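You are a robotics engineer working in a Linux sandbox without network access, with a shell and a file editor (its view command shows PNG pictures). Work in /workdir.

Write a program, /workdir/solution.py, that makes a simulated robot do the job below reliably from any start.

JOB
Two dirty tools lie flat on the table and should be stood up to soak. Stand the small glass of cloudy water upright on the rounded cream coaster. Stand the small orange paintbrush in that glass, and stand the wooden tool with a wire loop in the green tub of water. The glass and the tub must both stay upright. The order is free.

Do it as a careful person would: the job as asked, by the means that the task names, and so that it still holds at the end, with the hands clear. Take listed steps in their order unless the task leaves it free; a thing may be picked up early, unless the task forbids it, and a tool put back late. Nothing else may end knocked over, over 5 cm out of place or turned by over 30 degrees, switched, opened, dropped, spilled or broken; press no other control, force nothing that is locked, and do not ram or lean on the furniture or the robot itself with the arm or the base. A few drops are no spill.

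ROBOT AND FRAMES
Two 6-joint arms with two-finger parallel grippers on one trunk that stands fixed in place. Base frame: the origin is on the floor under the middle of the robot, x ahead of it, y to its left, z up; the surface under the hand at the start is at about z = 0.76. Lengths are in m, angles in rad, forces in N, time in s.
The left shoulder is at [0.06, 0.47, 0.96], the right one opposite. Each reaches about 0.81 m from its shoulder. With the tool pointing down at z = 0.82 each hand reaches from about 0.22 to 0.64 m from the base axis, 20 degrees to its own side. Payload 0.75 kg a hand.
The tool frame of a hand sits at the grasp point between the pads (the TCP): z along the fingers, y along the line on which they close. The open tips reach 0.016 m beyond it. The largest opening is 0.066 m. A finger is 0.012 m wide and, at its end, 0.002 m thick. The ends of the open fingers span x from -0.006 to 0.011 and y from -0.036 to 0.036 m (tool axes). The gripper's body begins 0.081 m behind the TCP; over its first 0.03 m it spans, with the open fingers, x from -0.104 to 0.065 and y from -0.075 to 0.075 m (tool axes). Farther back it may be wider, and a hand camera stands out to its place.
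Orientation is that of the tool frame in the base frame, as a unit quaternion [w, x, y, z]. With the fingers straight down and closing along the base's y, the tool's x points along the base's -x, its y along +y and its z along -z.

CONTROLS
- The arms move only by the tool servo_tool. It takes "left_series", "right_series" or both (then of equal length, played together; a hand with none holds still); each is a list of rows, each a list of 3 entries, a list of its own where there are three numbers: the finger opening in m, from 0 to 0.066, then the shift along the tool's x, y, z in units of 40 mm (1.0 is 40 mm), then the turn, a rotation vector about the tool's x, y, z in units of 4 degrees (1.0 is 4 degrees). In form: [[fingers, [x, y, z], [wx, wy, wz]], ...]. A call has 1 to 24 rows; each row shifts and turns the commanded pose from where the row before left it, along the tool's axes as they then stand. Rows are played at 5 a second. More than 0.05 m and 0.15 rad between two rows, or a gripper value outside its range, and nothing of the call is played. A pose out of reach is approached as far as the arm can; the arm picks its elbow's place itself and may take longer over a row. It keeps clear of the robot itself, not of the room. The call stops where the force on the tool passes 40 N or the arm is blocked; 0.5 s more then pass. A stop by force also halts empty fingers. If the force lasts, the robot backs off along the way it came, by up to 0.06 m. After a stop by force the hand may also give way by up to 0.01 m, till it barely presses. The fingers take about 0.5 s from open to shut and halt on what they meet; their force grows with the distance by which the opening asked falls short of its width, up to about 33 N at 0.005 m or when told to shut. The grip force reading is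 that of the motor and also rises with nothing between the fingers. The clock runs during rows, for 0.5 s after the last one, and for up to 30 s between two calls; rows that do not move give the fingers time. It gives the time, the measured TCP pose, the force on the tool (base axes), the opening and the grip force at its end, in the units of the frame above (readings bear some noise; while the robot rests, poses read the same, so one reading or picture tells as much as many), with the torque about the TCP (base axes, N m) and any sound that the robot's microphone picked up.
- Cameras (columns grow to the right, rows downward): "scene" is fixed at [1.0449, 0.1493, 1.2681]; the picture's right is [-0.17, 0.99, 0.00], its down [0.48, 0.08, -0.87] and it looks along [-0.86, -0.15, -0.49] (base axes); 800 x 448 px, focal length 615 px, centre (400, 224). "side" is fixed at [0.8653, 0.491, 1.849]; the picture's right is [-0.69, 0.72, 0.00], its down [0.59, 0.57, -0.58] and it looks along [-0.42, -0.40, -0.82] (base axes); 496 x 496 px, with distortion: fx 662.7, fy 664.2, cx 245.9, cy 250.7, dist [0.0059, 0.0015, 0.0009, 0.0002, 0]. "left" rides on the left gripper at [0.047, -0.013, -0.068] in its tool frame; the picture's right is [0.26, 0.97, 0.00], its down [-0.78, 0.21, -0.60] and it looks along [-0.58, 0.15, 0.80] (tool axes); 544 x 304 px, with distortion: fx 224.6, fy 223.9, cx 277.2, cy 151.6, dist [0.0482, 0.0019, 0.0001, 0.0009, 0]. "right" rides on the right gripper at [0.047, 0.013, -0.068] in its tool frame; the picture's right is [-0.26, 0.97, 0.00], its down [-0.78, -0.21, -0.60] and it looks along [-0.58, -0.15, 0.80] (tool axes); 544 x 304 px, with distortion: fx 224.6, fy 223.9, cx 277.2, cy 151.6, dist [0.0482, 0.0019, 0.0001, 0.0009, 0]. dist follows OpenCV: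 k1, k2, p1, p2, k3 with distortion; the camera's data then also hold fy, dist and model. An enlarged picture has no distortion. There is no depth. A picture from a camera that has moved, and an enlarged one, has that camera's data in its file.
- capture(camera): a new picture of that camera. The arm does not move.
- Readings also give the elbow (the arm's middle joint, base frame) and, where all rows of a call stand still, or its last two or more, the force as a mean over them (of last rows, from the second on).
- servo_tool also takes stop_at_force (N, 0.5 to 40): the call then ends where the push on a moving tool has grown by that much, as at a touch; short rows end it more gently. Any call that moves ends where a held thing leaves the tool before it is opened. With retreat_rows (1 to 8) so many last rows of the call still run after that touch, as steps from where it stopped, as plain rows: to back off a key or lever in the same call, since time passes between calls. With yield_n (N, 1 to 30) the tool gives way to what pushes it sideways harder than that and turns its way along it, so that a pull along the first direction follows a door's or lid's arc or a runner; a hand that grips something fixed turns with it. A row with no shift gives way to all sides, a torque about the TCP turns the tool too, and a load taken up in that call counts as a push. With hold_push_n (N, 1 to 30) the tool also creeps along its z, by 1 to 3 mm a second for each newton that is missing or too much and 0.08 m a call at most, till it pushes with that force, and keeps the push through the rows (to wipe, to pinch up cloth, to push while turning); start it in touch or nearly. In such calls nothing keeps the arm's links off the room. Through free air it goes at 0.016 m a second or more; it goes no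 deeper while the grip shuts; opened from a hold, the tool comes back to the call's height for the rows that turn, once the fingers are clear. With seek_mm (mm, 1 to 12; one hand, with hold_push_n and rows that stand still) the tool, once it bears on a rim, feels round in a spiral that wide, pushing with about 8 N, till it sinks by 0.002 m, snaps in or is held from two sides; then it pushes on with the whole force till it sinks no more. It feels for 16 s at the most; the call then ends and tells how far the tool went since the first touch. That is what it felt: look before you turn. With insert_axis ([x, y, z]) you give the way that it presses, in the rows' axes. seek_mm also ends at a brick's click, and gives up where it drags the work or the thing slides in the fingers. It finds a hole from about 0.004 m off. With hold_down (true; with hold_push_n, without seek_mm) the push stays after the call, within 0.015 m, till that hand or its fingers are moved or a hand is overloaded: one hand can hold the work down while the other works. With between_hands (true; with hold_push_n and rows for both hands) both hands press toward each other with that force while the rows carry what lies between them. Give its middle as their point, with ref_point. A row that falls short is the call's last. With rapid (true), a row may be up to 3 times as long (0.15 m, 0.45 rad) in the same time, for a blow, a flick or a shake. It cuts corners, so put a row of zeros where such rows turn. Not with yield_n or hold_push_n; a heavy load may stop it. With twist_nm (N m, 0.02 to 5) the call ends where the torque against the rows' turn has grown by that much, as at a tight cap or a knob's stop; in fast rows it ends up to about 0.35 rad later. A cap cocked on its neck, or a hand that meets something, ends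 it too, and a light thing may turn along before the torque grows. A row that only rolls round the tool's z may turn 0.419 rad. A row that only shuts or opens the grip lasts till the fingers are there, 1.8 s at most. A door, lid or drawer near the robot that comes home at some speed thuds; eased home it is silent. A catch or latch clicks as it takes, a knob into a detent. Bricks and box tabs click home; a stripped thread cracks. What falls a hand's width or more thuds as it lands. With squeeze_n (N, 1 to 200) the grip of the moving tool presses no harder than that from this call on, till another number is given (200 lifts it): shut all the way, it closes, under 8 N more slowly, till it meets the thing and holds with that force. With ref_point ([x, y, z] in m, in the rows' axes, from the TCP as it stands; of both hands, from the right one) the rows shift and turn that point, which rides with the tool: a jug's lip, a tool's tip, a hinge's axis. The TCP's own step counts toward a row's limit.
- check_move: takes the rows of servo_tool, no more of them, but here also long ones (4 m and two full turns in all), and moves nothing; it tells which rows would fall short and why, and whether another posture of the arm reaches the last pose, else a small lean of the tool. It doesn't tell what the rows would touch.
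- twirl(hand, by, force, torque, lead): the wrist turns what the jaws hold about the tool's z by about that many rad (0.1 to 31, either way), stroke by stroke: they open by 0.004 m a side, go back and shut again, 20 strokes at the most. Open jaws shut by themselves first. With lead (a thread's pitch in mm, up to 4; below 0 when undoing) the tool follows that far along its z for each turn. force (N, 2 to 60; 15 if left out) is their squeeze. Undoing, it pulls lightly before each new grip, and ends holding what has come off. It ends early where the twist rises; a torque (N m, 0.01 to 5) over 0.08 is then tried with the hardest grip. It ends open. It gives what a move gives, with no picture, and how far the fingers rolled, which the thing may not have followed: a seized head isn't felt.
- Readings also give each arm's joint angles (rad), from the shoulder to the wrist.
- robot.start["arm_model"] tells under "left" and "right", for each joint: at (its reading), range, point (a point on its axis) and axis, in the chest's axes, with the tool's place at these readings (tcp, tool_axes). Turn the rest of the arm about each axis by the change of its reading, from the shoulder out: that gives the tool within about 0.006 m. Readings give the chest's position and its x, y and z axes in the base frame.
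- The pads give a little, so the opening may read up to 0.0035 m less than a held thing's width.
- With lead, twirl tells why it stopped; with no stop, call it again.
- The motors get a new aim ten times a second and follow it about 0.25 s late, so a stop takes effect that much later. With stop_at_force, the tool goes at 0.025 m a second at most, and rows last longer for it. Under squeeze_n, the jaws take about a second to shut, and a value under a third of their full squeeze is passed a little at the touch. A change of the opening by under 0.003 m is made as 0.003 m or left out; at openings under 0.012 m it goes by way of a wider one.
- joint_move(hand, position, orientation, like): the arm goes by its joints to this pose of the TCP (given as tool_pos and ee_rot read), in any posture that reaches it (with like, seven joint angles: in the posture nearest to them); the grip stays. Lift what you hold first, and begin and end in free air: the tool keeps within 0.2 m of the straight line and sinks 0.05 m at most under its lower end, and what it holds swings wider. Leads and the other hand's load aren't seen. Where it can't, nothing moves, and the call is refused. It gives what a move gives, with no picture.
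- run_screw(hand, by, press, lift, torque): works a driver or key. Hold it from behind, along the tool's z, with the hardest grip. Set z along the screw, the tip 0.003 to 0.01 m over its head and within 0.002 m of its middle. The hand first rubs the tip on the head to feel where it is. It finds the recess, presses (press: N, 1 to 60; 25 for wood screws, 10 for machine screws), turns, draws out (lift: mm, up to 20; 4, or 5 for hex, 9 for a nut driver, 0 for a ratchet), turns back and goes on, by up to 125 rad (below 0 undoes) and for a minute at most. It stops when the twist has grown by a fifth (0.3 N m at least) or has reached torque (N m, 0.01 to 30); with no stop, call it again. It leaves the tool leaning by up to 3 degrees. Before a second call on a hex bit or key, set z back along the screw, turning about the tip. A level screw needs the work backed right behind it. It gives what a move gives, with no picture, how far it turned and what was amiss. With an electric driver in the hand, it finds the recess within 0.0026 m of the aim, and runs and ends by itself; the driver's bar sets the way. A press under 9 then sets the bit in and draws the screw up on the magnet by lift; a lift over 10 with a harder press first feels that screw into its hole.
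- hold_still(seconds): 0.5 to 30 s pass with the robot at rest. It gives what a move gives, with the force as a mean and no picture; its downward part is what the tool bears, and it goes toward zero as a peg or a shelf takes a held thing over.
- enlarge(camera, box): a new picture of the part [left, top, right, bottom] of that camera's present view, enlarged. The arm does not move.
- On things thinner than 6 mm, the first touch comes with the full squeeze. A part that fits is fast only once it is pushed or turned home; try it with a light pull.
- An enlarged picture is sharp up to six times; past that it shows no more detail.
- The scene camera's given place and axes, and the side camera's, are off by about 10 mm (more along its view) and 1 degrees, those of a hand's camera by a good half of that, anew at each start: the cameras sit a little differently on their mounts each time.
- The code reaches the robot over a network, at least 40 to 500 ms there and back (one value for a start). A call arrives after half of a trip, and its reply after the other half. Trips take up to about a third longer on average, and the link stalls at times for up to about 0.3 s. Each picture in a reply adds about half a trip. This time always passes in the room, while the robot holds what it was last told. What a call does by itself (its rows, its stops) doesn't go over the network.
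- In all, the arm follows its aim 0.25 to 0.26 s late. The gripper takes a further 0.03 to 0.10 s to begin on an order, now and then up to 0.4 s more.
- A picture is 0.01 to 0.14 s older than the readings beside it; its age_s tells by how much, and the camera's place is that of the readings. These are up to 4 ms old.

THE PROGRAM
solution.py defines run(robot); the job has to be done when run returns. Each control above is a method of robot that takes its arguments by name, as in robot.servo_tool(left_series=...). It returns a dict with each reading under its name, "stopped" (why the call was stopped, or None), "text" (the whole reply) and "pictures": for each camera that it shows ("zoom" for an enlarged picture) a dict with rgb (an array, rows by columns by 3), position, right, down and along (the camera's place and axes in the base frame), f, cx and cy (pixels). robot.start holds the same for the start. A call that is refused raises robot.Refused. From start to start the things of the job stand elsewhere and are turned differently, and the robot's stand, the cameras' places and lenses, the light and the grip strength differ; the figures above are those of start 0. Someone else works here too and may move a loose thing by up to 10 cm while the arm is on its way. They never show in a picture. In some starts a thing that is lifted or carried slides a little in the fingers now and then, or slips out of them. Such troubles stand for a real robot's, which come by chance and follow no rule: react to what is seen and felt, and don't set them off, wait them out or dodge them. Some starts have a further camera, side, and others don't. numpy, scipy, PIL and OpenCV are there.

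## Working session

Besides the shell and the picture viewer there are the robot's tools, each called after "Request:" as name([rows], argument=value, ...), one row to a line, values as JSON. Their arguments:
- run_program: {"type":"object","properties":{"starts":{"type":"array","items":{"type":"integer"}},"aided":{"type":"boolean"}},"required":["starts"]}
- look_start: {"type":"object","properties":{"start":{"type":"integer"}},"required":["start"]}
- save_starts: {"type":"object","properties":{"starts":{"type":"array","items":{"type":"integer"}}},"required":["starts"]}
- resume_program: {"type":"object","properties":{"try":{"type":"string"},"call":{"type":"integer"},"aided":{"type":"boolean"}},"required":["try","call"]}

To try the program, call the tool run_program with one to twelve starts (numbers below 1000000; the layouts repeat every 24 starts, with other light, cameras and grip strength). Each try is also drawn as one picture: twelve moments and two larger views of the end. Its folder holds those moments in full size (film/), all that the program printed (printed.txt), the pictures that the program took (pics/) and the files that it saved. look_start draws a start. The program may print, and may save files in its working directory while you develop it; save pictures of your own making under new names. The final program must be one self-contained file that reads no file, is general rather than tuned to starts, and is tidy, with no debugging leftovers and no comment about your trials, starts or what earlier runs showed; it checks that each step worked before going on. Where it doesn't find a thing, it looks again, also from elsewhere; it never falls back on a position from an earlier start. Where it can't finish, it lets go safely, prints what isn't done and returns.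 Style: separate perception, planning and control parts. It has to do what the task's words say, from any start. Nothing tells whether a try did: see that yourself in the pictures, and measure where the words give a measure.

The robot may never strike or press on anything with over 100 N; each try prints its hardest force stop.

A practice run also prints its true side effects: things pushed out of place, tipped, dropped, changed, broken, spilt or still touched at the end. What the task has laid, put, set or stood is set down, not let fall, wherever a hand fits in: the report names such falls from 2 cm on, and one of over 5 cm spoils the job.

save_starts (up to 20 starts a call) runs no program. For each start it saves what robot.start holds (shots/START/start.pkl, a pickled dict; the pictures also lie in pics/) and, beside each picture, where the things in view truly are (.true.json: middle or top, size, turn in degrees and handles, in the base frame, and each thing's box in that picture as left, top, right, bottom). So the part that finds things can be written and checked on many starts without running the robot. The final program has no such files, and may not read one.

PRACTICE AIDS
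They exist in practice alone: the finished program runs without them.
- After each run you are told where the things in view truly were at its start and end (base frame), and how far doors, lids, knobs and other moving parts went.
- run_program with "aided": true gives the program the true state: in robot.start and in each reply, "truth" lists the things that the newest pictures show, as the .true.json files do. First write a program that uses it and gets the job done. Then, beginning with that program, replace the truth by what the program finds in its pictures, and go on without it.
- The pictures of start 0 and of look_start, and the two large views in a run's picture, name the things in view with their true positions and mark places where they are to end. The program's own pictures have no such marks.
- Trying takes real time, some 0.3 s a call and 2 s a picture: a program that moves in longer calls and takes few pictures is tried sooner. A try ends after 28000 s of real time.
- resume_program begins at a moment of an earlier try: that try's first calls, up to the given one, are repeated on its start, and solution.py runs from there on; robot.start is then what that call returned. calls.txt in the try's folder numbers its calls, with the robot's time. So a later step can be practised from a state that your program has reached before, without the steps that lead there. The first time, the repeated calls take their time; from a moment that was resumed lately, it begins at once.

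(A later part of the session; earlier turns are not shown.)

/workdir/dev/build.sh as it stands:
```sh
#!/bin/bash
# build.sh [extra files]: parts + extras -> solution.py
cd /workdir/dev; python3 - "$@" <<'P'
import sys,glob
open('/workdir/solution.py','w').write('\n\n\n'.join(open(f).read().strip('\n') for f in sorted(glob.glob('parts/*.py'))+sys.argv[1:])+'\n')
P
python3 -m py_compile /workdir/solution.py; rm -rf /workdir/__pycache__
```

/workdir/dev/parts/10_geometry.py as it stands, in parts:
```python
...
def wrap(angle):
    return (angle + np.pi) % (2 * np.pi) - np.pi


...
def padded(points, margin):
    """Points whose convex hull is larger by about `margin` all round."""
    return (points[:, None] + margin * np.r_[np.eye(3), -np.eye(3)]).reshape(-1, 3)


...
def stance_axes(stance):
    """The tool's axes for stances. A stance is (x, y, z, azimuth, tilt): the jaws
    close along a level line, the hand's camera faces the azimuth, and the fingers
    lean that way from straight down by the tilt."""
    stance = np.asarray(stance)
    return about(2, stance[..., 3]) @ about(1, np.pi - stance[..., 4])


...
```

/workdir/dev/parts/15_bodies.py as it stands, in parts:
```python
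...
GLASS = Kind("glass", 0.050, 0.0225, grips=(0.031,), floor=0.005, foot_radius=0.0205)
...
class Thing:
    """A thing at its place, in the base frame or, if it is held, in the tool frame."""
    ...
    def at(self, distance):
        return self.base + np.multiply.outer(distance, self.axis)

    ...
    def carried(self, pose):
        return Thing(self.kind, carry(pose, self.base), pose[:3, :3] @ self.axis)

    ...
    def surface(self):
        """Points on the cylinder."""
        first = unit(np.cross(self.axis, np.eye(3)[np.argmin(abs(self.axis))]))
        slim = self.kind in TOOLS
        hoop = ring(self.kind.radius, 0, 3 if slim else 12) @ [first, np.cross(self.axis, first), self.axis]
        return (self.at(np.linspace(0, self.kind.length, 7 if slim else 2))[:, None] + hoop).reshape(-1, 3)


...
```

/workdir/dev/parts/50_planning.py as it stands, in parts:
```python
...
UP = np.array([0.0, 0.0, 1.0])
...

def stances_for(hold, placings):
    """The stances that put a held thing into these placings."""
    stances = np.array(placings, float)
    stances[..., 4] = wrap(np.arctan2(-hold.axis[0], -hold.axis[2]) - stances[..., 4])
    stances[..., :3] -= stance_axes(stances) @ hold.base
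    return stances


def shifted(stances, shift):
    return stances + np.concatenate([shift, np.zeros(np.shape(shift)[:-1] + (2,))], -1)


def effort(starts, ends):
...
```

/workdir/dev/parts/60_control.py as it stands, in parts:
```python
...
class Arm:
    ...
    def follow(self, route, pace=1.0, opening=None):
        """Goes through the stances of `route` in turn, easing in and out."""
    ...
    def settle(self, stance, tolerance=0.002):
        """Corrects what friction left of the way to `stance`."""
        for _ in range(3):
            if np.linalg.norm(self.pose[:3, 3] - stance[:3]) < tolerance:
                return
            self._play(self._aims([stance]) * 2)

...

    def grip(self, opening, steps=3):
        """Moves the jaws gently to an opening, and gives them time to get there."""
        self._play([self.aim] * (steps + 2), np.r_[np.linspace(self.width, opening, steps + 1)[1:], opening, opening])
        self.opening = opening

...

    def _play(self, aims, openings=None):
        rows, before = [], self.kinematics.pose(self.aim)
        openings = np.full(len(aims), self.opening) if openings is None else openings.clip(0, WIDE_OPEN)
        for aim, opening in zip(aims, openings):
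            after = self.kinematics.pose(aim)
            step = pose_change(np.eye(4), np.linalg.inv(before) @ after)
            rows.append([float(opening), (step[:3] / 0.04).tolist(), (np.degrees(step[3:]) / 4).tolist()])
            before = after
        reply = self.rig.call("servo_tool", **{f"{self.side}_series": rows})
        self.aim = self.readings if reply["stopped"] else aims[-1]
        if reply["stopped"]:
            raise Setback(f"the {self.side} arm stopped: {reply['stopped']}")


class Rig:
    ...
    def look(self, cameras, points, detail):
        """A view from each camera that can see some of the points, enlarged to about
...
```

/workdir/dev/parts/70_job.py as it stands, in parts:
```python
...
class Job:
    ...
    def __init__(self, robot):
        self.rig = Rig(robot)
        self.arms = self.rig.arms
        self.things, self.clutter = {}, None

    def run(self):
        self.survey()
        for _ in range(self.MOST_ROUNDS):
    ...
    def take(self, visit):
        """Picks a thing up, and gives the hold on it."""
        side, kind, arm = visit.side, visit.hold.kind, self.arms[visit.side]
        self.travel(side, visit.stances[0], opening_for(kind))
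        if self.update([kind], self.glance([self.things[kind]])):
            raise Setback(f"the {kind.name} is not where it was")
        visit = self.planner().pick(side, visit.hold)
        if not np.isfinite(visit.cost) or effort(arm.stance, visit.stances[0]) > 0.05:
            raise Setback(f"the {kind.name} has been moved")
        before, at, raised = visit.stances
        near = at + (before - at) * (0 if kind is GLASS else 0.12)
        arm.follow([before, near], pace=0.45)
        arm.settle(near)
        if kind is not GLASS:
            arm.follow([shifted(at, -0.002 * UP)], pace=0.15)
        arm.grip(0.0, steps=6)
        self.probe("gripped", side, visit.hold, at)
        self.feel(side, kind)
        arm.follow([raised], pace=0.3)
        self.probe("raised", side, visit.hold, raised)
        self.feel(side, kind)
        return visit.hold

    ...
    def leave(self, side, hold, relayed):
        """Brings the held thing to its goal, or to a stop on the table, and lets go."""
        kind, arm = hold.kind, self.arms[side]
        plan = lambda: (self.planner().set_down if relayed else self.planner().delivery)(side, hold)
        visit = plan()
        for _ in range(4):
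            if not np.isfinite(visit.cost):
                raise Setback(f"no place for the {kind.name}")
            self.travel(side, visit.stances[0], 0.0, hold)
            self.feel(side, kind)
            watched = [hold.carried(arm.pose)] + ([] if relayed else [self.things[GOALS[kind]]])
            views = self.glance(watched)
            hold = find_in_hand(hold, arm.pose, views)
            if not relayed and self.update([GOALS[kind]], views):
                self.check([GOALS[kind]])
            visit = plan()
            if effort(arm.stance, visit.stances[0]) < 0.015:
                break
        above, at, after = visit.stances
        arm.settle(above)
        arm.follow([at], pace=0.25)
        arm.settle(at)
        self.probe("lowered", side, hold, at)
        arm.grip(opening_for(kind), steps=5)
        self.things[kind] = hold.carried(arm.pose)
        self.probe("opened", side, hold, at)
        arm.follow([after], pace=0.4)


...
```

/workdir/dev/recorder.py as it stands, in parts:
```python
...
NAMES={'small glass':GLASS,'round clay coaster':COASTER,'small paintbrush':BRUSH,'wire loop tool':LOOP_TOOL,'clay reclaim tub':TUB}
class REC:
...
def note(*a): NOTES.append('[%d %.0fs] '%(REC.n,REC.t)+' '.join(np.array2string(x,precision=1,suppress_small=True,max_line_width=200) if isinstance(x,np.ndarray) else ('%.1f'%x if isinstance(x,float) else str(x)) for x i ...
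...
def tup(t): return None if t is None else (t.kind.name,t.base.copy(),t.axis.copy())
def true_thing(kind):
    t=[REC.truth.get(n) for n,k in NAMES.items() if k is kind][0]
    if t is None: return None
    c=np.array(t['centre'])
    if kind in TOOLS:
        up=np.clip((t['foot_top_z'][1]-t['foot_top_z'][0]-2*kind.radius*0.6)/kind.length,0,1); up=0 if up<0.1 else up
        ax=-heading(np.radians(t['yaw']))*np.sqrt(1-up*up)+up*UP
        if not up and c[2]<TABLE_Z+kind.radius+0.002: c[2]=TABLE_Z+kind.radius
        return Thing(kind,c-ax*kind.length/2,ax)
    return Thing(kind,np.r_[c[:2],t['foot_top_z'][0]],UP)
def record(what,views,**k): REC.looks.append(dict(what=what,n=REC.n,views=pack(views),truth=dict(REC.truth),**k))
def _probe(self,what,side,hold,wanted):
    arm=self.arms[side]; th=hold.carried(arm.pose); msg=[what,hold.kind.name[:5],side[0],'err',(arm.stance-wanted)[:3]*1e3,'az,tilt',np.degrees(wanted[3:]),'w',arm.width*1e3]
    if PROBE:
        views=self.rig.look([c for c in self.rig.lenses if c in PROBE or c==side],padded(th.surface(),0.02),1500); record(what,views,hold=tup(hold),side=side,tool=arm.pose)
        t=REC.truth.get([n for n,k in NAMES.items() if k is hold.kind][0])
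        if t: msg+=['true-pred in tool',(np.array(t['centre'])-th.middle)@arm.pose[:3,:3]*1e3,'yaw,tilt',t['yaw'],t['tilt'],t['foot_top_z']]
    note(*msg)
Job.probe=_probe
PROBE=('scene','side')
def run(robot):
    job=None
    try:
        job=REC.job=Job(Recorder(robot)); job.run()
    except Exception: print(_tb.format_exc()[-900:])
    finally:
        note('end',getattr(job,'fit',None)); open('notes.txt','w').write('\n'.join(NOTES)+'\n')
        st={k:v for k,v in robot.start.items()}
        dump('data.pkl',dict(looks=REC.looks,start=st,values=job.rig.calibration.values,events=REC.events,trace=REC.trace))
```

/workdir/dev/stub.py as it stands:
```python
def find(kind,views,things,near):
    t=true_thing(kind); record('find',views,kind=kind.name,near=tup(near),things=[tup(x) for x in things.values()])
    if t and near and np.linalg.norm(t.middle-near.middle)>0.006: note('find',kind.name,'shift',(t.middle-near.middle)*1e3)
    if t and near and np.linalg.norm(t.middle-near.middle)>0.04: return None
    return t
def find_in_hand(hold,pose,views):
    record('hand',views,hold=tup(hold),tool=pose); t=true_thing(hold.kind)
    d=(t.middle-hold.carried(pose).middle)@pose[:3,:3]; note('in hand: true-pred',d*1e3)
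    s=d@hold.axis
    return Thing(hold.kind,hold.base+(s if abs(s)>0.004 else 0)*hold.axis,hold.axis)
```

View /workdir/view/t.png

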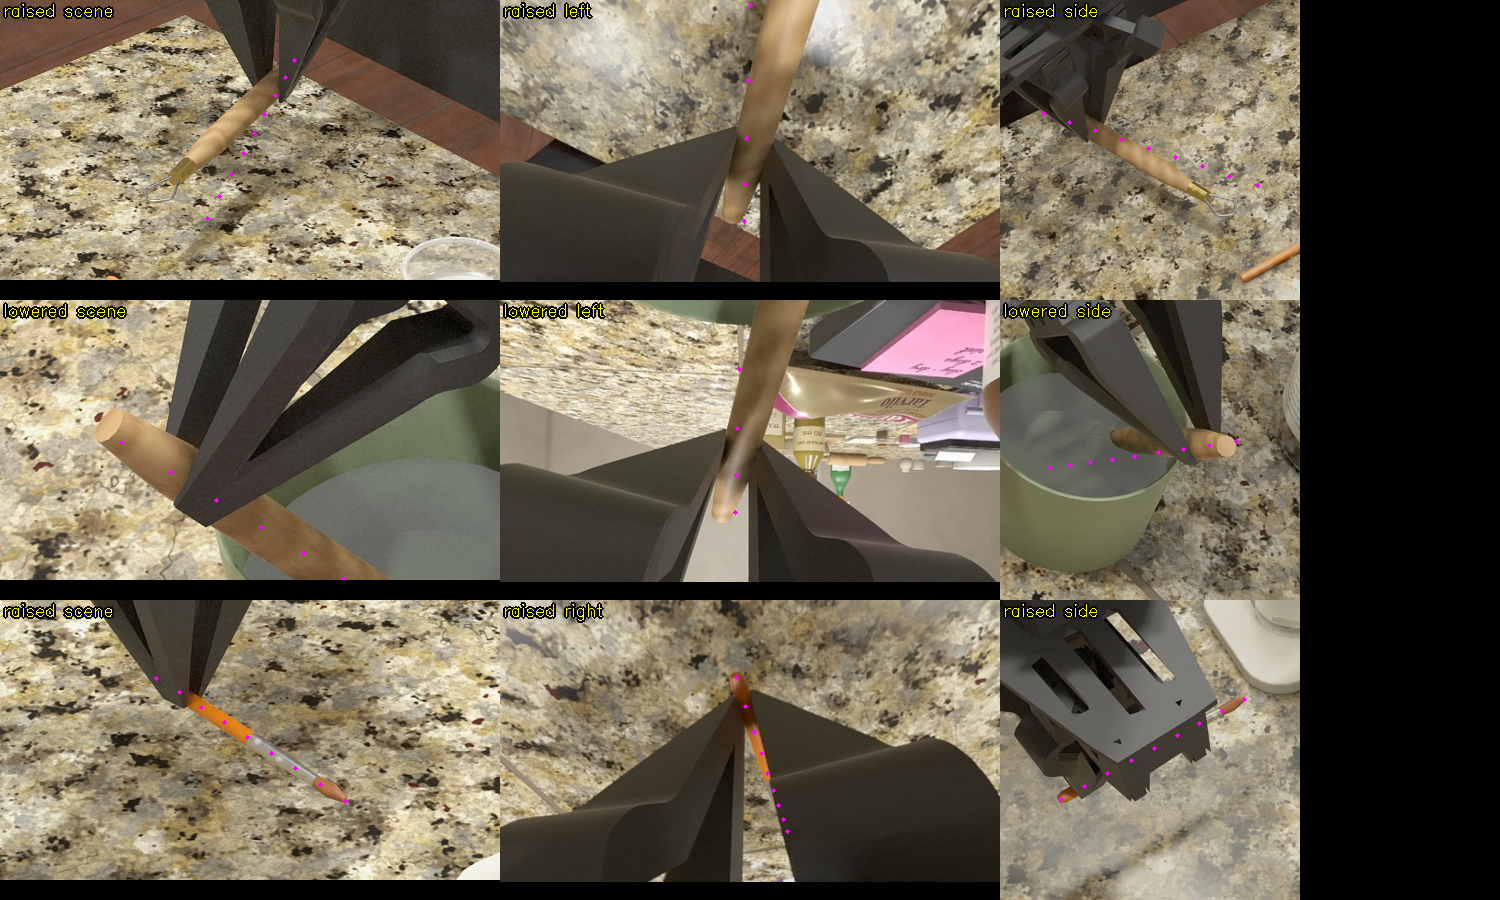

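```bash
cd /workdir/dev; python3 - <<'P'
s=open('parts/50_planning.py').read()
a=s.index('def stances_for'); b=s.index('def shifted')
s=s[:a]+'''def stances_for(hold, placings):
    """The stances that put a held thing into these placings, also if it sits askew in the jaws."""
    stances, (x, skew, z) = np.array(placings, float), hold.axis
    lean = np.copysign(np.arccos(np.clip(np.cos(stances[..., 4]) / np.hypot(x, z), -1, 1)), stances[..., 4])
    if hold.kind is not GLASS:
        stances[..., 3] -= np.arctan(skew / (np.hypot(x, z) * np.sin(lean) + 1e-9))
    stances[..., 4] = wrap(np.arctan2(-x, -z) - lean)
    stances[..., :3] -= stance_axes(stances) @ hold.base
    return stances


'''+s[b:]
open('parts/50_planning.py','w').write(s)
s=open('parts/60_control.py').read()
s=s.replace('''    def grip(self, opening, steps=3):''','''    def grip(self, opening, steps=3, **options):''').replace("[1:], opening, opening])","[1:], opening, opening], **options)")
s=s.replace("def _play(self, aims, openings=None):","def _play(self, aims, openings=None, **options):").replace(": rows})",": rows}, **options)")
open('parts/60_control.py','w').write(s)
s=open('parts/70_job.py').read()
s=s.replace("shifted(at, -0.002 * UP)","shifted(at, -0.006 * UP)")
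s=s.replace("        arm.grip(0.0, steps=6)\n","        self.probe('open', side, visit.hold, at, False)\n        arm.grip(0.0, steps=6, squeeze_n=self.squeeze)\n")
s=s.replace("        arm.follow([raised], pace=0.3)\n","        arm.follow([raised], pace=0.3)\n        arm.settle(raised, 0.005)\n")
s=s.replace('''        self.probe("gripped", side, visit.hold, at)''','''        self.probe("gripped", side, visit.hold, at, False)''')
s=s.replace('''        self.probe("opened", side, hold, at)\n''','')
s=s.replace("        self.things, self.clutter = {}, None\n","        self.things, self.clutter = {}, None\n        self.squeeze = 12 if int(robot.start['left_tool_pos'][0] * 1e4) % 2 else 200\n        note('squeeze', self.squeeze)\n")
open('parts/70_job.py','w').write(s)
s=open('recorder.py').read()
s=s.replace("def _probe(self,what,side,hold,wanted):","def _probe(self,what,side,hold,wanted,pics=True):")
a=s.index("    if PROBE:"); b=s.index("    note(*msg)")
s=s[:a]+'''    if PROBE and pics:
        views=self.rig.look([c for c in self.rig.lenses if c in PROBE or c==side],padded(th.surface(),0.02),1500); record(what,views,hold=tup(hold),side=side,tool=arm.pose)
    t=true_thing(hold.kind)
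    if t and 'truth' in self.rig.reply:
        g=hold.kind.length/2 if hold.kind is GLASS else -hold.base@hold.axis; h=t.carried(np.linalg.inv(arm.pose))
        msg+=['true grip pt-pred',(h.at(g)-hold.at(g))*1e3,'skew,pivot',np.degrees([np.arcsin(h.axis[1]),wrap(np.arctan2(-h.axis[0],-h.axis[2])-np.arctan2(-hold.axis[0],-hold.axis[2]))])]
'''+s[b:]
s=s.replace("up=np.clip((t['foot_top_z'][1]-t['foot_top_z'][0]-2*kind.radius*0.6)/kind.length,0,1); up=0 if up<0.1 else up","up=np.sin(np.radians(t['tilt'] if t['tilt']<=90 else 180-t['tilt'])); up=0 if up<0.03 else up")
s=s.replace("PROBE=('scene','side')","PROBE=('scene',)")
s=s.replace("note('end',getattr(job,'fit',None));","note('end',getattr(job,'fit',None),[(n[6:11],t['tilt']) for n,t in REC.truth.items() if n in NAMES]);")
open('recorder.py','w').write(s)
open('stub.py','w').write(open('stub.py').read().split('def find_in_hand')[0]+'''def find_in_hand(hold,pose,views):
    record('hand',views,hold=tup(hold),tool=pose); t=true_thing(hold.kind).carried(np.linalg.inv(pose))
    note('in hand: true-pred',(t.middle-hold.middle)*1e3)
    return Thing(hold.kind,t.base,hold.axis) if hold.kind is GLASS else t
''')
P
./build.sh recorder.py stub.py
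```

```text
(no output)
```

Request:
run_program(starts=[0,1,2,4,5,6], aided=true)

```text
start 0: the program ran to its end; ended at 112 s after 101 calls; force stops 0; side effects: none; picture: runs/009_start0/film.png
truly, at the start (base frame, m): small glass middle [0.574, -0.072, 0.785], turned -102.0 degrees; round clay coaster middle [0.3, -0.037, 0.764], turned 163.0 degrees; small paintbrush middle [0.458, -0.107, 0.762], turned 39.0 degrees; wire loop tool middle [0.341, -0.2, 0.766], turned -19.0 degrees; clay reclaim tub middle [0.551, 0.215, 0.793], turned 170.0 degrees; clear plastic film middle [0.388, 0.201, 0.773], its own corners [[0.304, 0.271, 0.76], [0.291, 0.151, 0.76], [0.472, 0.131, 0.76], [0.486, 0.248, 0.76]], 99% lying open; clear parts tray middle [0.386, 0.195, 0.769], turned -90.0 degrees; instruction leaflet middle [0.377, 0.189, 0.76], its own corners [[0.288, 0.247, 0.76], [0.308, 0.109, 0.76], [0.466, 0.132, 0.76], [0.446, 0.27, 0.76]], 100% lying open; lid middle [0.672, 0.209, 0.88], turned -96.0 degrees; used paper towel middle [0.344, 0.397, 0.765], its own corners [[0.296, 0.427, 0.763], [0.342, 0.34, 0.765], [0.392, 0.366, 0.763], [0.347, 0.454, 0.764]], 100% lying open; used paper towel middle [0.335, 0.421, 0.77], its own corners [[0.29, 0.483, 0.769], [0.352, 0.345, 0.768], [0.379, 0.359, 0.771], [0.317, 0.497, 0.771]], 90% lying open; vitamin bottle middle [0.672, 0.209, 0.823], turned -96.0 degrees; clay mould tube middle [0.521, 0.395, 0.784], turned -90.0 degrees; vase shaping guide middle [0.366, 0.467, 0.767], turned -90.0 degrees; wheel speed dial middle [0.412, 0.481, 0.799], turned to 0.0 degrees (shut 0.0, open 180.0); cardboard box middle [0.426, 0.486, 0.801], turned -71.0 degrees
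truly, at the end (base frame, m): small glass middle [0.574, -0.072, 0.785], turned -102.0 degrees; round clay coaster middle [0.3, -0.037, 0.764], turned 163.0 degrees; small paintbrush middle [0.458, -0.107, 0.762], turned 39.0 degrees; wire loop tool middle [0.341, -0.2, 0.766], turned -19.0 degrees; clay reclaim tub middle [0.551, 0.215, 0.793], turned 170.0 degrees; wheel head middle [0.408, 0.546, 0.841], turned -90.0 degrees; wheel spindle middle [0.408, 0.546, 0.832], turned to -0.0 degrees (shut 0.0, open 360.0); wheel speed dial middle [0.412, 0.481, 0.799], turned to 0.0 degrees (shut 0.0, open 180.0); used paper towel middle [0.335, 0.421, 0.77], its own corners [[0.29, 0.483, 0.769], [0.352, 0.345, 0.768], [0.379, 0.359, 0.771], [0.317, 0.497, 0.771]], 90% lying open; used paper towel middle [0.344, 0.397, 0.765], its own corners [[0.296, 0.427, 0.763], [0.342, 0.34, 0.765], [0.392, 0.366, 0.763], [0.347, 0.454, 0.764]], 100% lying open; splash pan middle [0.408, 0.546, 0.827], turned -79.0 degrees; cardboard box middle [0.426, 0.486, 0.801], turned -71.0 degrees; vase shaping guide middle [0.366, 0.467, 0.767], turned -90.0 degrees; bowl shaping guide middle [0.381, 0.481, 0.767], turned -90.0 degrees; mini pottery wheel middle [0.408, 0.546, 0.796], turned -79.0 degrees; smeared foil scrap middle [0.291, 0.529, 0.764], its own corners [[0.269, 0.557, 0.763], [0.275, 0.497, 0.763], [0.313, 0.501, 0.763], [0.307, 0.561, 0.763]], 100% lying open
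truly, parts that move: wheel speed dial turns from 0 (shut) to 180 (open) degrees: 0 at the start, 0 to 0 on the way, 0 at the end; wheel spindle turns from 0 (shut) to 360 (open) degrees: -0 at the start, -0 to -0 on the way, -0 at the end
Traceback (most recent call last):
  File "solution.py", line 1242, in run
    job=REC.job=Job(Recorder(robot)); job.run()
                                      ~~~~~~~^^
  File "solution.py", line 1003, in run
    self.survey()
    ~~~~~~~~~~~^^
  File "solution.py", line 1038, in survey
    self.update(KINDS, views, anywhere=True)
    ~~~~~~~~~~~^^^^^^^^^^^^^^^^^^^^^^^^^^^^^
  File "solution.py", line 1044, in update
    thing = find(kind, views, self.things, None if anywhere else self.things.get(kind))
            ^^^^
NameError: name 'find' is not defined. Did you mean: 'kind'?

start 1: the program ran to its end; ended at 126 s after 98 calls; force stops 0; side effects: none; picture: runs/009_start1/film.png
truly, at the start (base frame, m): small glass middle [0.444, -0.017, 0.785], turned -85.0 degrees; round clay coaster middle [0.293, 0.039, 0.764], turned -94.0 degrees; small paintbrush middle [0.446, -0.124, 0.762], turned 72.0 degrees; wire loop tool middle [0.306, -0.051, 0.766], turned -179.0 degrees; clay reclaim tub middle [0.544, 0.066, 0.793], turned 164.0 degrees; clear plastic film middle [0.388, 0.201, 0.773], its own corners [[0.304, 0.271, 0.76], [0.291, 0.151, 0.76], [0.472, 0.131, 0.76], [0.486, 0.248, 0.76]], 99% lying open; clear parts tray middle [0.386, 0.195, 0.769], turned -90.0 degrees; instruction leaflet middle [0.377, 0.189, 0.76], its own corners [[0.288, 0.247, 0.76], [0.308, 0.109, 0.76], [0.466, 0.132, 0.76], [0.446, 0.27, 0.76]], 100% lying open; used paper towel middle [0.344, 0.397, 0.765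], its own corners [[0.296, 0.428, 0.763], [0.341, 0.34, 0.765], [0.392, 0.366, 0.763], [0.347, 0.454, 0.764]], 100% lying open; used paper towel middle [0.334, 0.421, 0.77], its own corners [[0.289, 0.483, 0.769], [0.352, 0.345, 0.768], [0.379, 0.359, 0.771], [0.316, 0.497, 0.771]], 90% lying open; lid middle [0.672, 0.209, 0.88], turned -96.0 degrees; wheel speed dial middle [0.412, 0.481, 0.799], turned to 0.0 degrees (shut 0.0, open 180.0); vase shaping guide middle [0.366, 0.467, 0.767], turned -90.0 degrees; cardboard box middle [0.426, 0.486, 0.801], turned -71.0 degrees; vitamin bottle middle [0.672, 0.209, 0.823], turned -96.0 degrees; bowl shaping guide middle [0.381, 0.482, 0.767], turned -90.0 degrees
truly, at the end (base frame, m): small glass middle [0.444, -0.017, 0.785], turned -85.0 degrees; round clay coaster middle [0.293, 0.039, 0.764], turned -94.0 degrees; small paintbrush middle [0.446, -0.124, 0.762], turned 72.0 degrees; wire loop tool middle [0.306, -0.051, 0.766], turned -179.0 degrees; clay reclaim tub middle [0.544, 0.066, 0.793], turned 164.0 degrees; wheel head middle [0.408, 0.546, 0.841], turned -90.0 degrees; wheel speed dial middle [0.412, 0.481, 0.799], turned to 0.0 degrees (shut 0.0, open 180.0); used paper towel middle [0.334, 0.421, 0.77], its own corners [[0.289, 0.483, 0.769], [0.352, 0.345, 0.768], [0.379, 0.359, 0.771], [0.316, 0.497, 0.771]], 90% lying open; used paper towel middle [0.344, 0.397, 0.765], its own corners [[0.296, 0.428, 0.763], [0.341, 0.34, 0.765], [0.392, 0.366, 0.763], [0.347, 0.454, 0.764]], 100% lying open; splash pan middle [0.408, 0.546, 0.827], turned -79.0 degrees; cardboard box middle [0.426, 0.486, 0.801], turned -71.0 degrees; vase shaping guide middle [0.366, 0.467, 0.767], turned -90.0 degrees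; bowl shaping guide middle [0.381, 0.482, 0.767], turned -90.0 degrees; mini pottery wheel middle [0.408, 0.546, 0.796], turned -79.0 degrees; smeared foil scrap middle [0.291, 0.529, 0.764], its own corners [[0.269, 0.557, 0.763], [0.275, 0.497, 0.763], [0.313, 0.501, 0.763], [0.307, 0.561, 0.763]], 100% lying open; clay comb middle [0.34, 0.544, 0.764], turned -90.0 degrees
truly, parts that move: wheel speed dial turns from 0 (shut) to 180 (open) degrees: 0 at the start, 0 to 0 on the way, 0 at the end; wheel spindle turns from 0 (shut) to 360 (open) degrees: -0 at the start, -0 to -0 on the way, -0 at the end
Traceback (most recent call last):
  File "solution.py", line 1242, in run
    job=REC.job=Job(Recorder(robot)); job.run()
                                      ~~~~~~~^^
  File "solution.py", line 1003, in run
    self.survey()
    ~~~~~~~~~~~^^
  File "solution.py", line 1038, in survey
    self.update(KINDS, views, anywhere=True)
    ~~~~~~~~~~~^^^^^^^^^^^^^^^^^^^^^^^^^^^^^
  File "solution.py", line 1044, in update
    thing = find(kind, views, self.things, None if anywhere else self.things.get(kind))
            ^^^^
NameError: name 'find' is not defined. Did you mean: 'kind'?

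start 2: the program ran to its end; ended at 98 s after 95 calls; force stops 0; side effects: none; picture: runs/009_start2/film.png
truly, at the start (base frame, m): small glass middle [0.353, -0.03, 0.785], turned -176.0 degrees; round clay coaster middle [0.384, 0.115, 0.764], turned 74.0 degrees; small paintbrush middle [0.47, -0.054, 0.762], turned -160.0 degrees; wire loop tool middle [0.321, -0.136, 0.766], turned 44.0 degrees; clay reclaim tub middle [0.565, 0.049, 0.793], turned -130.0 degrees; clear plastic film middle [0.338, 0.251, 0.773], its own corners [[0.254, 0.321, 0.76], [0.241, 0.201, 0.76], [0.422, 0.181, 0.76], [0.436, 0.298, 0.76]], 99% lying open; clear parts tray middle [0.336, 0.245, 0.769], turned -90.0 degrees; instruction leaflet middle [0.327, 0.239, 0.76], its own corners [[0.238, 0.297, 0.76], [0.258, 0.159, 0.76], [0.416, 0.182, 0.76], [0.396, 0.32, 0.76]], 100% lying open; lid middle [0.622, 0.259, 0.88], turned -96.0 degrees; vitamin bottle middle [0.622, 0.259, 0.823], turned -96.0 degrees; used paper towel middle [0.294, 0.447, 0.765], its own corners [[0.246, 0.478, 0.763], [0.291, 0.39, 0.765], [0.342, 0.416, 0.763], [0.297, 0.504, 0.764]], 100% lying open; clay mould tube middle [0.471, 0.445, 0.784], turned -90.0 degrees; used paper towel middle [0.284, 0.471, 0.77], its own corners [[0.239, 0.533, 0.769], [0.302, 0.395, 0.768], [0.329, 0.409, 0.771], [0.266, 0.547, 0.771]], 90% lying open
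truly, at the end (base frame, m): small glass middle [0.353, -0.03, 0.785], turned -176.0 degrees; round clay coaster middle [0.384, 0.115, 0.764], turned 74.0 degrees; small paintbrush middle [0.47, -0.054, 0.762], turned -160.0 degrees; wire loop tool middle [0.321, -0.136, 0.766], turned 44.0 degrees; clay reclaim tub middle [0.565, 0.049, 0.793], turned -130.0 degrees; wheel speed dial middle [0.362, 0.531, 0.799], turned to 0.0 degrees (shut 0.0, open 180.0); used paper towel middle [0.294, 0.447, 0.765], its own corners [[0.246, 0.478, 0.763], [0.291, 0.39, 0.765], [0.342, 0.416, 0.763], [0.297, 0.504, 0.764]], 100% lying open; wheel head middle [0.358, 0.596, 0.841], turned -90.0 degrees; used paper towel middle [0.284, 0.471, 0.77], its own corners [[0.239, 0.533, 0.769], [0.302, 0.395, 0.768], [0.329, 0.409, 0.771], [0.266, 0.547, 0.771]], 90% lying open; cardboard box middle [0.376, 0.536, 0.801], turned -71.0 degrees; clear plastic film middle [0.338, 0.251, 0.773], its own corners [[0.254, 0.321, 0.76], [0.241, 0.201, 0.76], [0.422, 0.181, 0.76], [0.436, 0.298, 0.76]], 99% lying open; splash pan middle [0.358, 0.596, 0.827], turned -79.0 degrees; clay mould tube middle [0.471, 0.445, 0.784], turned -90.0 degrees; vase shaping guide middle [0.316, 0.517, 0.767], turned -90.0 degrees; clear parts tray middle [0.336, 0.245, 0.769], turned -90.0 degrees; bowl shaping guide middle [0.331, 0.532, 0.767], turned -90.0 degrees
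truly, parts that move: wheel speed dial turns from 0 (shut) to 180 (open) degrees: 0 at the start, 0 to 0 on the way, 0 at the end
Traceback (most recent call last):
  File "solution.py", line 1242, in run
    job=REC.job=Job(Recorder(robot)); job.run()
                                      ~~~~~~~^^
  File "solution.py", line 1003, in run
    self.survey()
    ~~~~~~~~~~~^^
  File "solution.py", line 1038, in survey
    self.update(KINDS, views, anywhere=True)
    ~~~~~~~~~~~^^^^^^^^^^^^^^^^^^^^^^^^^^^^^
  File "solution.py", line 1044, in update
    thing = find(kind, views, self.things, None if anywhere else self.things.get(kind))
            ^^^^
NameError: name 'find' is not defined. Did you mean: 'kind'?

start 4: the program ran to its end; ended at 116 s after 100 calls; force stops 0; side effects: none; picture: runs/009_start4/film.png
truly, at the start (base frame, m): small glass middle [0.507, -0.033, 0.785], turned 37.0 degrees; round clay coaster middle [0.283, 0.115, 0.764], turned -163.0 degrees; small paintbrush middle [0.399, -0.163, 0.762], turned -57.0 degrees; wire loop tool middle [0.296, -0.121, 0.766], turned 49.0 degrees; clay reclaim tub middle [0.554, 0.142, 0.793], turned 179.0 degrees; clear plastic film middle [0.338, 0.251, 0.773], its own corners [[0.254, 0.321, 0.76], [0.241, 0.201, 0.76], [0.422, 0.181, 0.76], [0.436, 0.298, 0.76]], 99% lying open; clear parts tray middle [0.336, 0.245, 0.769], turned -90.0 degrees; instruction leaflet middle [0.327, 0.239, 0.76], its own corners [[0.238, 0.297, 0.76], [0.258, 0.159, 0.76], [0.416, 0.182, 0.76], [0.396, 0.32, 0.76]], 100% lying open; lid middle [0.622, 0.259, 0.88], turned -96.0 degrees
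truly, at the end (base frame, m): small glass middle [0.507, -0.033, 0.785], turned 37.0 degrees; round clay coaster middle [0.283, 0.115, 0.764], turned -163.0 degrees; small paintbrush middle [0.399, -0.163, 0.762], turned -57.0 degrees; wire loop tool middle [0.296, -0.121, 0.766], turned 49.0 degrees; clay reclaim tub middle [0.554, 0.142, 0.793], turned 179.0 degrees; wheel speed dial middle [0.362, 0.531, 0.799], turned to 0.0 degrees (shut 0.0, open 180.0); used paper towel middle [0.294, 0.447, 0.765], its own corners [[0.246, 0.477, 0.763], [0.292, 0.39, 0.765], [0.342, 0.416, 0.763], [0.297, 0.504, 0.764]], 100% lying open; wheel head middle [0.358, 0.596, 0.841], turned -90.0 degrees; used paper towel middle [0.285, 0.471, 0.77], its own corners [[0.24, 0.533, 0.769], [0.302, 0.395, 0.768], [0.329, 0.409, 0.771], [0.267, 0.547, 0.771]], 90% lying open; clear plastic film middle [0.338, 0.251, 0.773], its own corners [[0.254, 0.321, 0.76], [0.241, 0.201, 0.76], [0.422, 0.181, 0.76], [0.436, 0.298, 0.76]], 99% lying open; cardboard box middle [0.376, 0.536, 0.801], turned -71.0 degrees; splash pan middle [0.358, 0.596, 0.827], turned -79.0 degrees; vase shaping guide middle [0.316, 0.517, 0.767], turned -90.0 degrees; clear parts tray middle [0.336, 0.245, 0.769], turned -90.0 degrees; bowl shaping guide middle [0.331, 0.531, 0.767], turned -90.0 degrees; instruction leaflet middle [0.327, 0.239, 0.76], its own corners [[0.238, 0.297, 0.76], [0.258, 0.159, 0.76], [0.416, 0.182, 0.76], [0.396, 0.32, 0.76]], 100% lying open
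truly, parts that move: wheel speed dial turns from 0 (shut) to 180 (open) degrees: 0 at the start, 0 to 0 on the way, 0 at the end
Traceback (most recent call last):
  File "solution.py", line 1242, in run
    job=REC.job=Job(Recorder(robot)); job.run()
                                      ~~~~~~~^^
  File "solution.py", line 1003, in run
    self.survey()
    ~~~~~~~~~~~^^
  File "solution.py", line 1038, in survey
    self.update(KINDS, views, anywhere=True)
    ~~~~~~~~~~~^^^^^^^^^^^^^^^^^^^^^^^^^^^^^
  File "solution.py", line 1044, in update
    thing = find(kind, views, self.things, None if anywhere else self.things.get(kind))
            ^^^^
NameError: name 'find' is not defined. Did you mean: 'kind'?

start 5: the program ran to its end; ended at 136 s after 98 calls; force stops 0; side effects: none; picture: runs/009_start5/film.png
truly, at the start (base frame, m): small glass middle [0.387, -0.063, 0.785], turned -17.0 degrees; round clay coaster middle [0.292, 0.111, 0.764], turned 13.0 degrees; small paintbrush middle [0.488, -0.05, 0.762], turned -151.0 degrees; wire loop tool middle [0.25, -0.137, 0.766], turned 96.0 degrees; clay reclaim tub middle [0.42, 0.097, 0.793], turned 113.0 degrees; clear plastic film middle [0.338, 0.251, 0.773], its own corners [[0.254, 0.321, 0.76], [0.241, 0.201, 0.76], [0.422, 0.181, 0.76], [0.436, 0.298, 0.76]], 99% lying open; clear parts tray middle [0.336, 0.245, 0.769], turned -90.0 degrees; instruction leaflet middle [0.327, 0.239, 0.76], its own corners [[0.238, 0.297, 0.76], [0.258, 0.159, 0.76], [0.416, 0.182, 0.76], [0.396, 0.32, 0.76]], 100% lying open; lid middle [0.622, 0.259, 0.88], turned -96.0 degrees
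truly, at the end (base frame, m): small glass middle [0.387, -0.063, 0.785], turned -17.0 degrees; round clay coaster middle [0.292, 0.111, 0.764], turned 13.0 degrees; small paintbrush middle [0.488, -0.05, 0.762], turned -151.0 degrees; wire loop tool middle [0.25, -0.137, 0.766], turned 96.0 degrees; clay reclaim tub middle [0.42, 0.097, 0.793], turned 113.0 degrees; wheel speed dial middle [0.362, 0.531, 0.799], turned to 0.0 degrees (shut 0.0, open 180.0); wheel head middle [0.358, 0.596, 0.841], turned -90.0 degrees; used paper towel middle [0.294, 0.447, 0.765], its own corners [[0.246, 0.478, 0.763], [0.291, 0.39, 0.765], [0.342, 0.416, 0.763], [0.297, 0.504, 0.764]], 100% lying open; used paper towel middle [0.284, 0.471, 0.77], its own corners [[0.239, 0.533, 0.769], [0.302, 0.395, 0.768], [0.329, 0.409, 0.771], [0.266, 0.547, 0.771]], 90% lying open; wheel spindle middle [0.358, 0.596, 0.832], turned to -0.0 degrees (shut 0.0, open 360.0); cardboard box middle [0.376, 0.536, 0.801], turned -71.0 degrees; clear plastic film middle [0.338, 0.251, 0.773], its own corners [[0.254, 0.321, 0.76], [0.241, 0.201, 0.76], [0.422, 0.181, 0.76], [0.436, 0.298, 0.76]], 99% lying open; splash pan middle [0.358, 0.596, 0.827], turned -79.0 degrees; vase shaping guide middle [0.316, 0.517, 0.767], turned -90.0 degrees; clear parts tray middle [0.336, 0.245, 0.769], turned -90.0 degrees; bowl shaping guide middle [0.331, 0.532, 0.767], turned -90.0 degrees
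truly, parts that move: wheel speed dial turns from 0 (shut) to 180 (open) degrees: 0 at the start, 0 to 0 on the way, 0 at the end; wheel spindle turns from 0 (shut) to 360 (open) degrees: -0 at the start, -0 to -0 on the way, -0 at the end
Traceback (most recent call last):
  File "solution.py", line 1242, in run
    job=REC.job=Job(Recorder(robot)); job.run()
                                      ~~~~~~~^^
  File "solution.py", line 1003, in run
    self.survey()
    ~~~~~~~~~~~^^
  File "solution.py", line 1038, in survey
    self.update(KINDS, views, anywhere=True)
    ~~~~~~~~~~~^^^^^^^^^^^^^^^^^^^^^^^^^^^^^
  File "solution.py", line 1044, in update
    thing = find(kind, views, self.things, None if anywhere else self.things.get(kind))
            ^^^^
NameError: name 'find' is not defined. Did you mean: 'kind'?

start 6: the program ran to its end; ended at 115 s after 100 calls; force stops 0; side effects: none; picture: runs/009_start6/film.png
truly, at the start (base frame, m): small glass middle [0.452, -0.099, 0.785], turned -57.0 degrees; round clay coaster middle [0.386, 0.111, 0.764], turned -177.0 degrees; small paintbrush middle [0.423, -0.17, 0.762], turned -10.0 degrees; wire loop tool middle [0.303, -0.01, 0.766], turned 90.0 degrees; clay reclaim tub middle [0.518, 0.137, 0.793], turned -39.0 degrees; clear plastic film middle [0.338, 0.251, 0.773], its own corners [[0.254, 0.321, 0.76], [0.241, 0.201, 0.76], [0.422, 0.181, 0.76], [0.436, 0.298, 0.76]], 99% lying open; clear parts tray middle [0.336, 0.245, 0.769], turned -90.0 degrees; instruction leaflet middle [0.327, 0.239, 0.76], its own corners [[0.238, 0.297, 0.76], [0.258, 0.159, 0.76], [0.416, 0.182, 0.76], [0.396, 0.32, 0.76]], 100% lying open; lid middle [0.622, 0.259, 0.88], turned -96.0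 degrees; vitamin bottle middle [0.622, 0.259, 0.823], turned -96.0 degrees; used paper towel middle [0.294, 0.447, 0.765], its own corners [[0.246, 0.478, 0.763], [0.291, 0.39, 0.765], [0.342, 0.416, 0.763], [0.297, 0.504, 0.764]], 100% lying open; used paper towel middle [0.284, 0.471, 0.77], its own corners [[0.239, 0.533, 0.769], [0.302, 0.395, 0.768], [0.329, 0.409, 0.771], [0.266, 0.547, 0.771]], 90% lying open
truly, at the end (base frame, m): small glass middle [0.452, -0.099, 0.785], turned -57.0 degrees; round clay coaster middle [0.386, 0.111, 0.764], turned -177.0 degrees; small paintbrush middle [0.423, -0.17, 0.762], turned -10.0 degrees; wire loop tool middle [0.303, -0.01, 0.766], turned 90.0 degrees; clay reclaim tub middle [0.518, 0.137, 0.793], turned -39.0 degrees; wheel speed dial middle [0.362, 0.531, 0.799], turned to 0.0 degrees (shut 0.0, open 180.0); used paper towel middle [0.294, 0.447, 0.765], its own corners [[0.246, 0.478, 0.763], [0.291, 0.39, 0.765], [0.342, 0.416, 0.763], [0.297, 0.504, 0.764]], 100% lying open; used paper towel middle [0.284, 0.471, 0.77], its own corners [[0.239, 0.533, 0.769], [0.302, 0.395, 0.768], [0.329, 0.409, 0.771], [0.266, 0.547, 0.771]], 90% lying open; cardboard box middle [0.376, 0.536, 0.801], turned -71.0 degrees; clear plastic film middle [0.338, 0.251, 0.773], its own corners [[0.254, 0.321, 0.76], [0.241, 0.201, 0.76], [0.422, 0.181, 0.76], [0.436, 0.298, 0.76]], 99% lying open; splash pan middle [0.358, 0.596, 0.827], turned -79.0 degrees; vase shaping guide middle [0.316, 0.517, 0.767], turned -90.0 degrees; clear parts tray middle [0.336, 0.245, 0.769], turned -90.0 degrees; bowl shaping guide middle [0.331, 0.532, 0.767], turned -90.0 degrees; instruction leaflet middle [0.327, 0.239, 0.76], its own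 corners [[0.238, 0.297, 0.76], [0.258, 0.159, 0.76], [0.416, 0.182, 0.76], [0.396, 0.32, 0.76]], 100% lying open; torn foil strip middle [0.544, 0.512, 0.832], turned -90.0 degrees
truly, parts that move: wheel speed dial turns from 0 (shut) to 180 (open) degrees: 0 at the start, 0 to 0 on the way, 0 at the end
Traceback (most recent call last):
  File "solution.py", line 1242, in run
    job=REC.job=Job(Recorder(robot)); job.run()
                                      ~~~~~~~^^
  File "solution.py", line 1003, in run
    self.survey()
    ~~~~~~~~~~~^^
  File "solution.py", line 1038, in survey
    self.update(KINDS, views, anywhere=True)
    ~~~~~~~~~~~^^^^^^^^^^^^^^^^^^^^^^^^^^^^^
  File "solution.py", line 1044, in update
    thing = find(kind, views, self.things, None if anywhere else self.things.get(kind))
            ^^^^
NameError: name 'find' is not defined. Did you mean: 'kind'?
```

```bash
cd /workdir/dev; cat > stub.py <<'E'
def find(kind,views,things,near):
    t=true_thing(kind); record('find',views,kind=kind.name,near=tup(near),things=[tup(x) for x in things.values()])
    if t and near and np.linalg.norm(t.middle-near.middle)>0.006: note('find',kind.name,'shift',(t.middle-near.middle)*1e3)
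    if t and near and np.linalg.norm(t.middle-near.middle)>0.04: return None
    return t
def find_in_hand(hold,pose,views):
    record('hand',views,hold=tup(hold),tool=pose); t=true_thing(hold.kind).carried(np.linalg.inv(pose))
    note('in hand: true-pred',(t.middle-hold.middle)*1e3)
    return Thing(hold.kind,t.base,hold.axis) if hold.kind is GLASS else t
E
cat > check.py <<'E'
import symtable,builtins,ast,re
src=open('/workdir/solution.py').read(); top=symtable.symtable(src,'s','exec')
defined={s.get_name() for s in top.get_symbols() if s.is_assigned() or s.is_imported() or s.is_namespace()}|set(dir(builtins)); used=set()
def walk(t):
    for s in t.get_symbols():
        if s.is_global() and s.is_referenced():
            used.add(s.get_name())
            if s.get_name() not in defined: print('UNDEFINED',s.get_name(),'in',t.get_name())
    for c in t.get_children(): walk(c)
walk(top)
tree=ast.parse(src); attrs=set()
for n in ast.walk(tree):
    if isinstance(n,ast.FunctionDef): attrs.add(n.name)
    if isinstance(n,ast.Attribute) and isinstance(n.ctx,ast.Store): attrs.add(n.attr)
    if isinstance(n,ast.ClassDef):
        for m in n.body:
            for k in ast.walk(m):
                if isinstance(k,ast.Name) and isinstance(k.ctx,ast.Store) and not isinstance(m,ast.FunctionDef): attrs.add(k.id)
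for n in ast.walk(tree):
    if isinstance(n,ast.Attribute) and isinstance(n.value,ast.Name) and n.value.id in('self','arm','view','visit','kind','thing','hold') and n.attr not in attrs: print('NO ATTRIBUTE',n.value.id,n.attr,n.lineno)
un=[x for x in defined-set(dir(builtins))-used-{'run'}]
if un: print('unused:',un)
exec(compile(src,'s','exec'),{})
E
echo 'python3 check.py' >> build.sh; ./build.sh recorder.py stub.py; ls -la --time-style=full-iso /workdir/runs/009*/data.pkl | awk '{print $7,$9}'
```

```text
unused: ['stance_pose', '_time']
03:30:41.813054206 /workdir/runs/009_start0/data.pkl
03:30:23.023416557 /workdir/runs/009_start1/data.pkl
03:29:55.099908148 /workdir/runs/009_start2/data.pkl
03:30:54.650360905 /workdir/runs/009_start4/data.pkl
03:30:33.100669083 /workdir/runs/009_start5/data.pkl
03:30:15.046370511 /workdir/runs/009_start6/data.pkl
```

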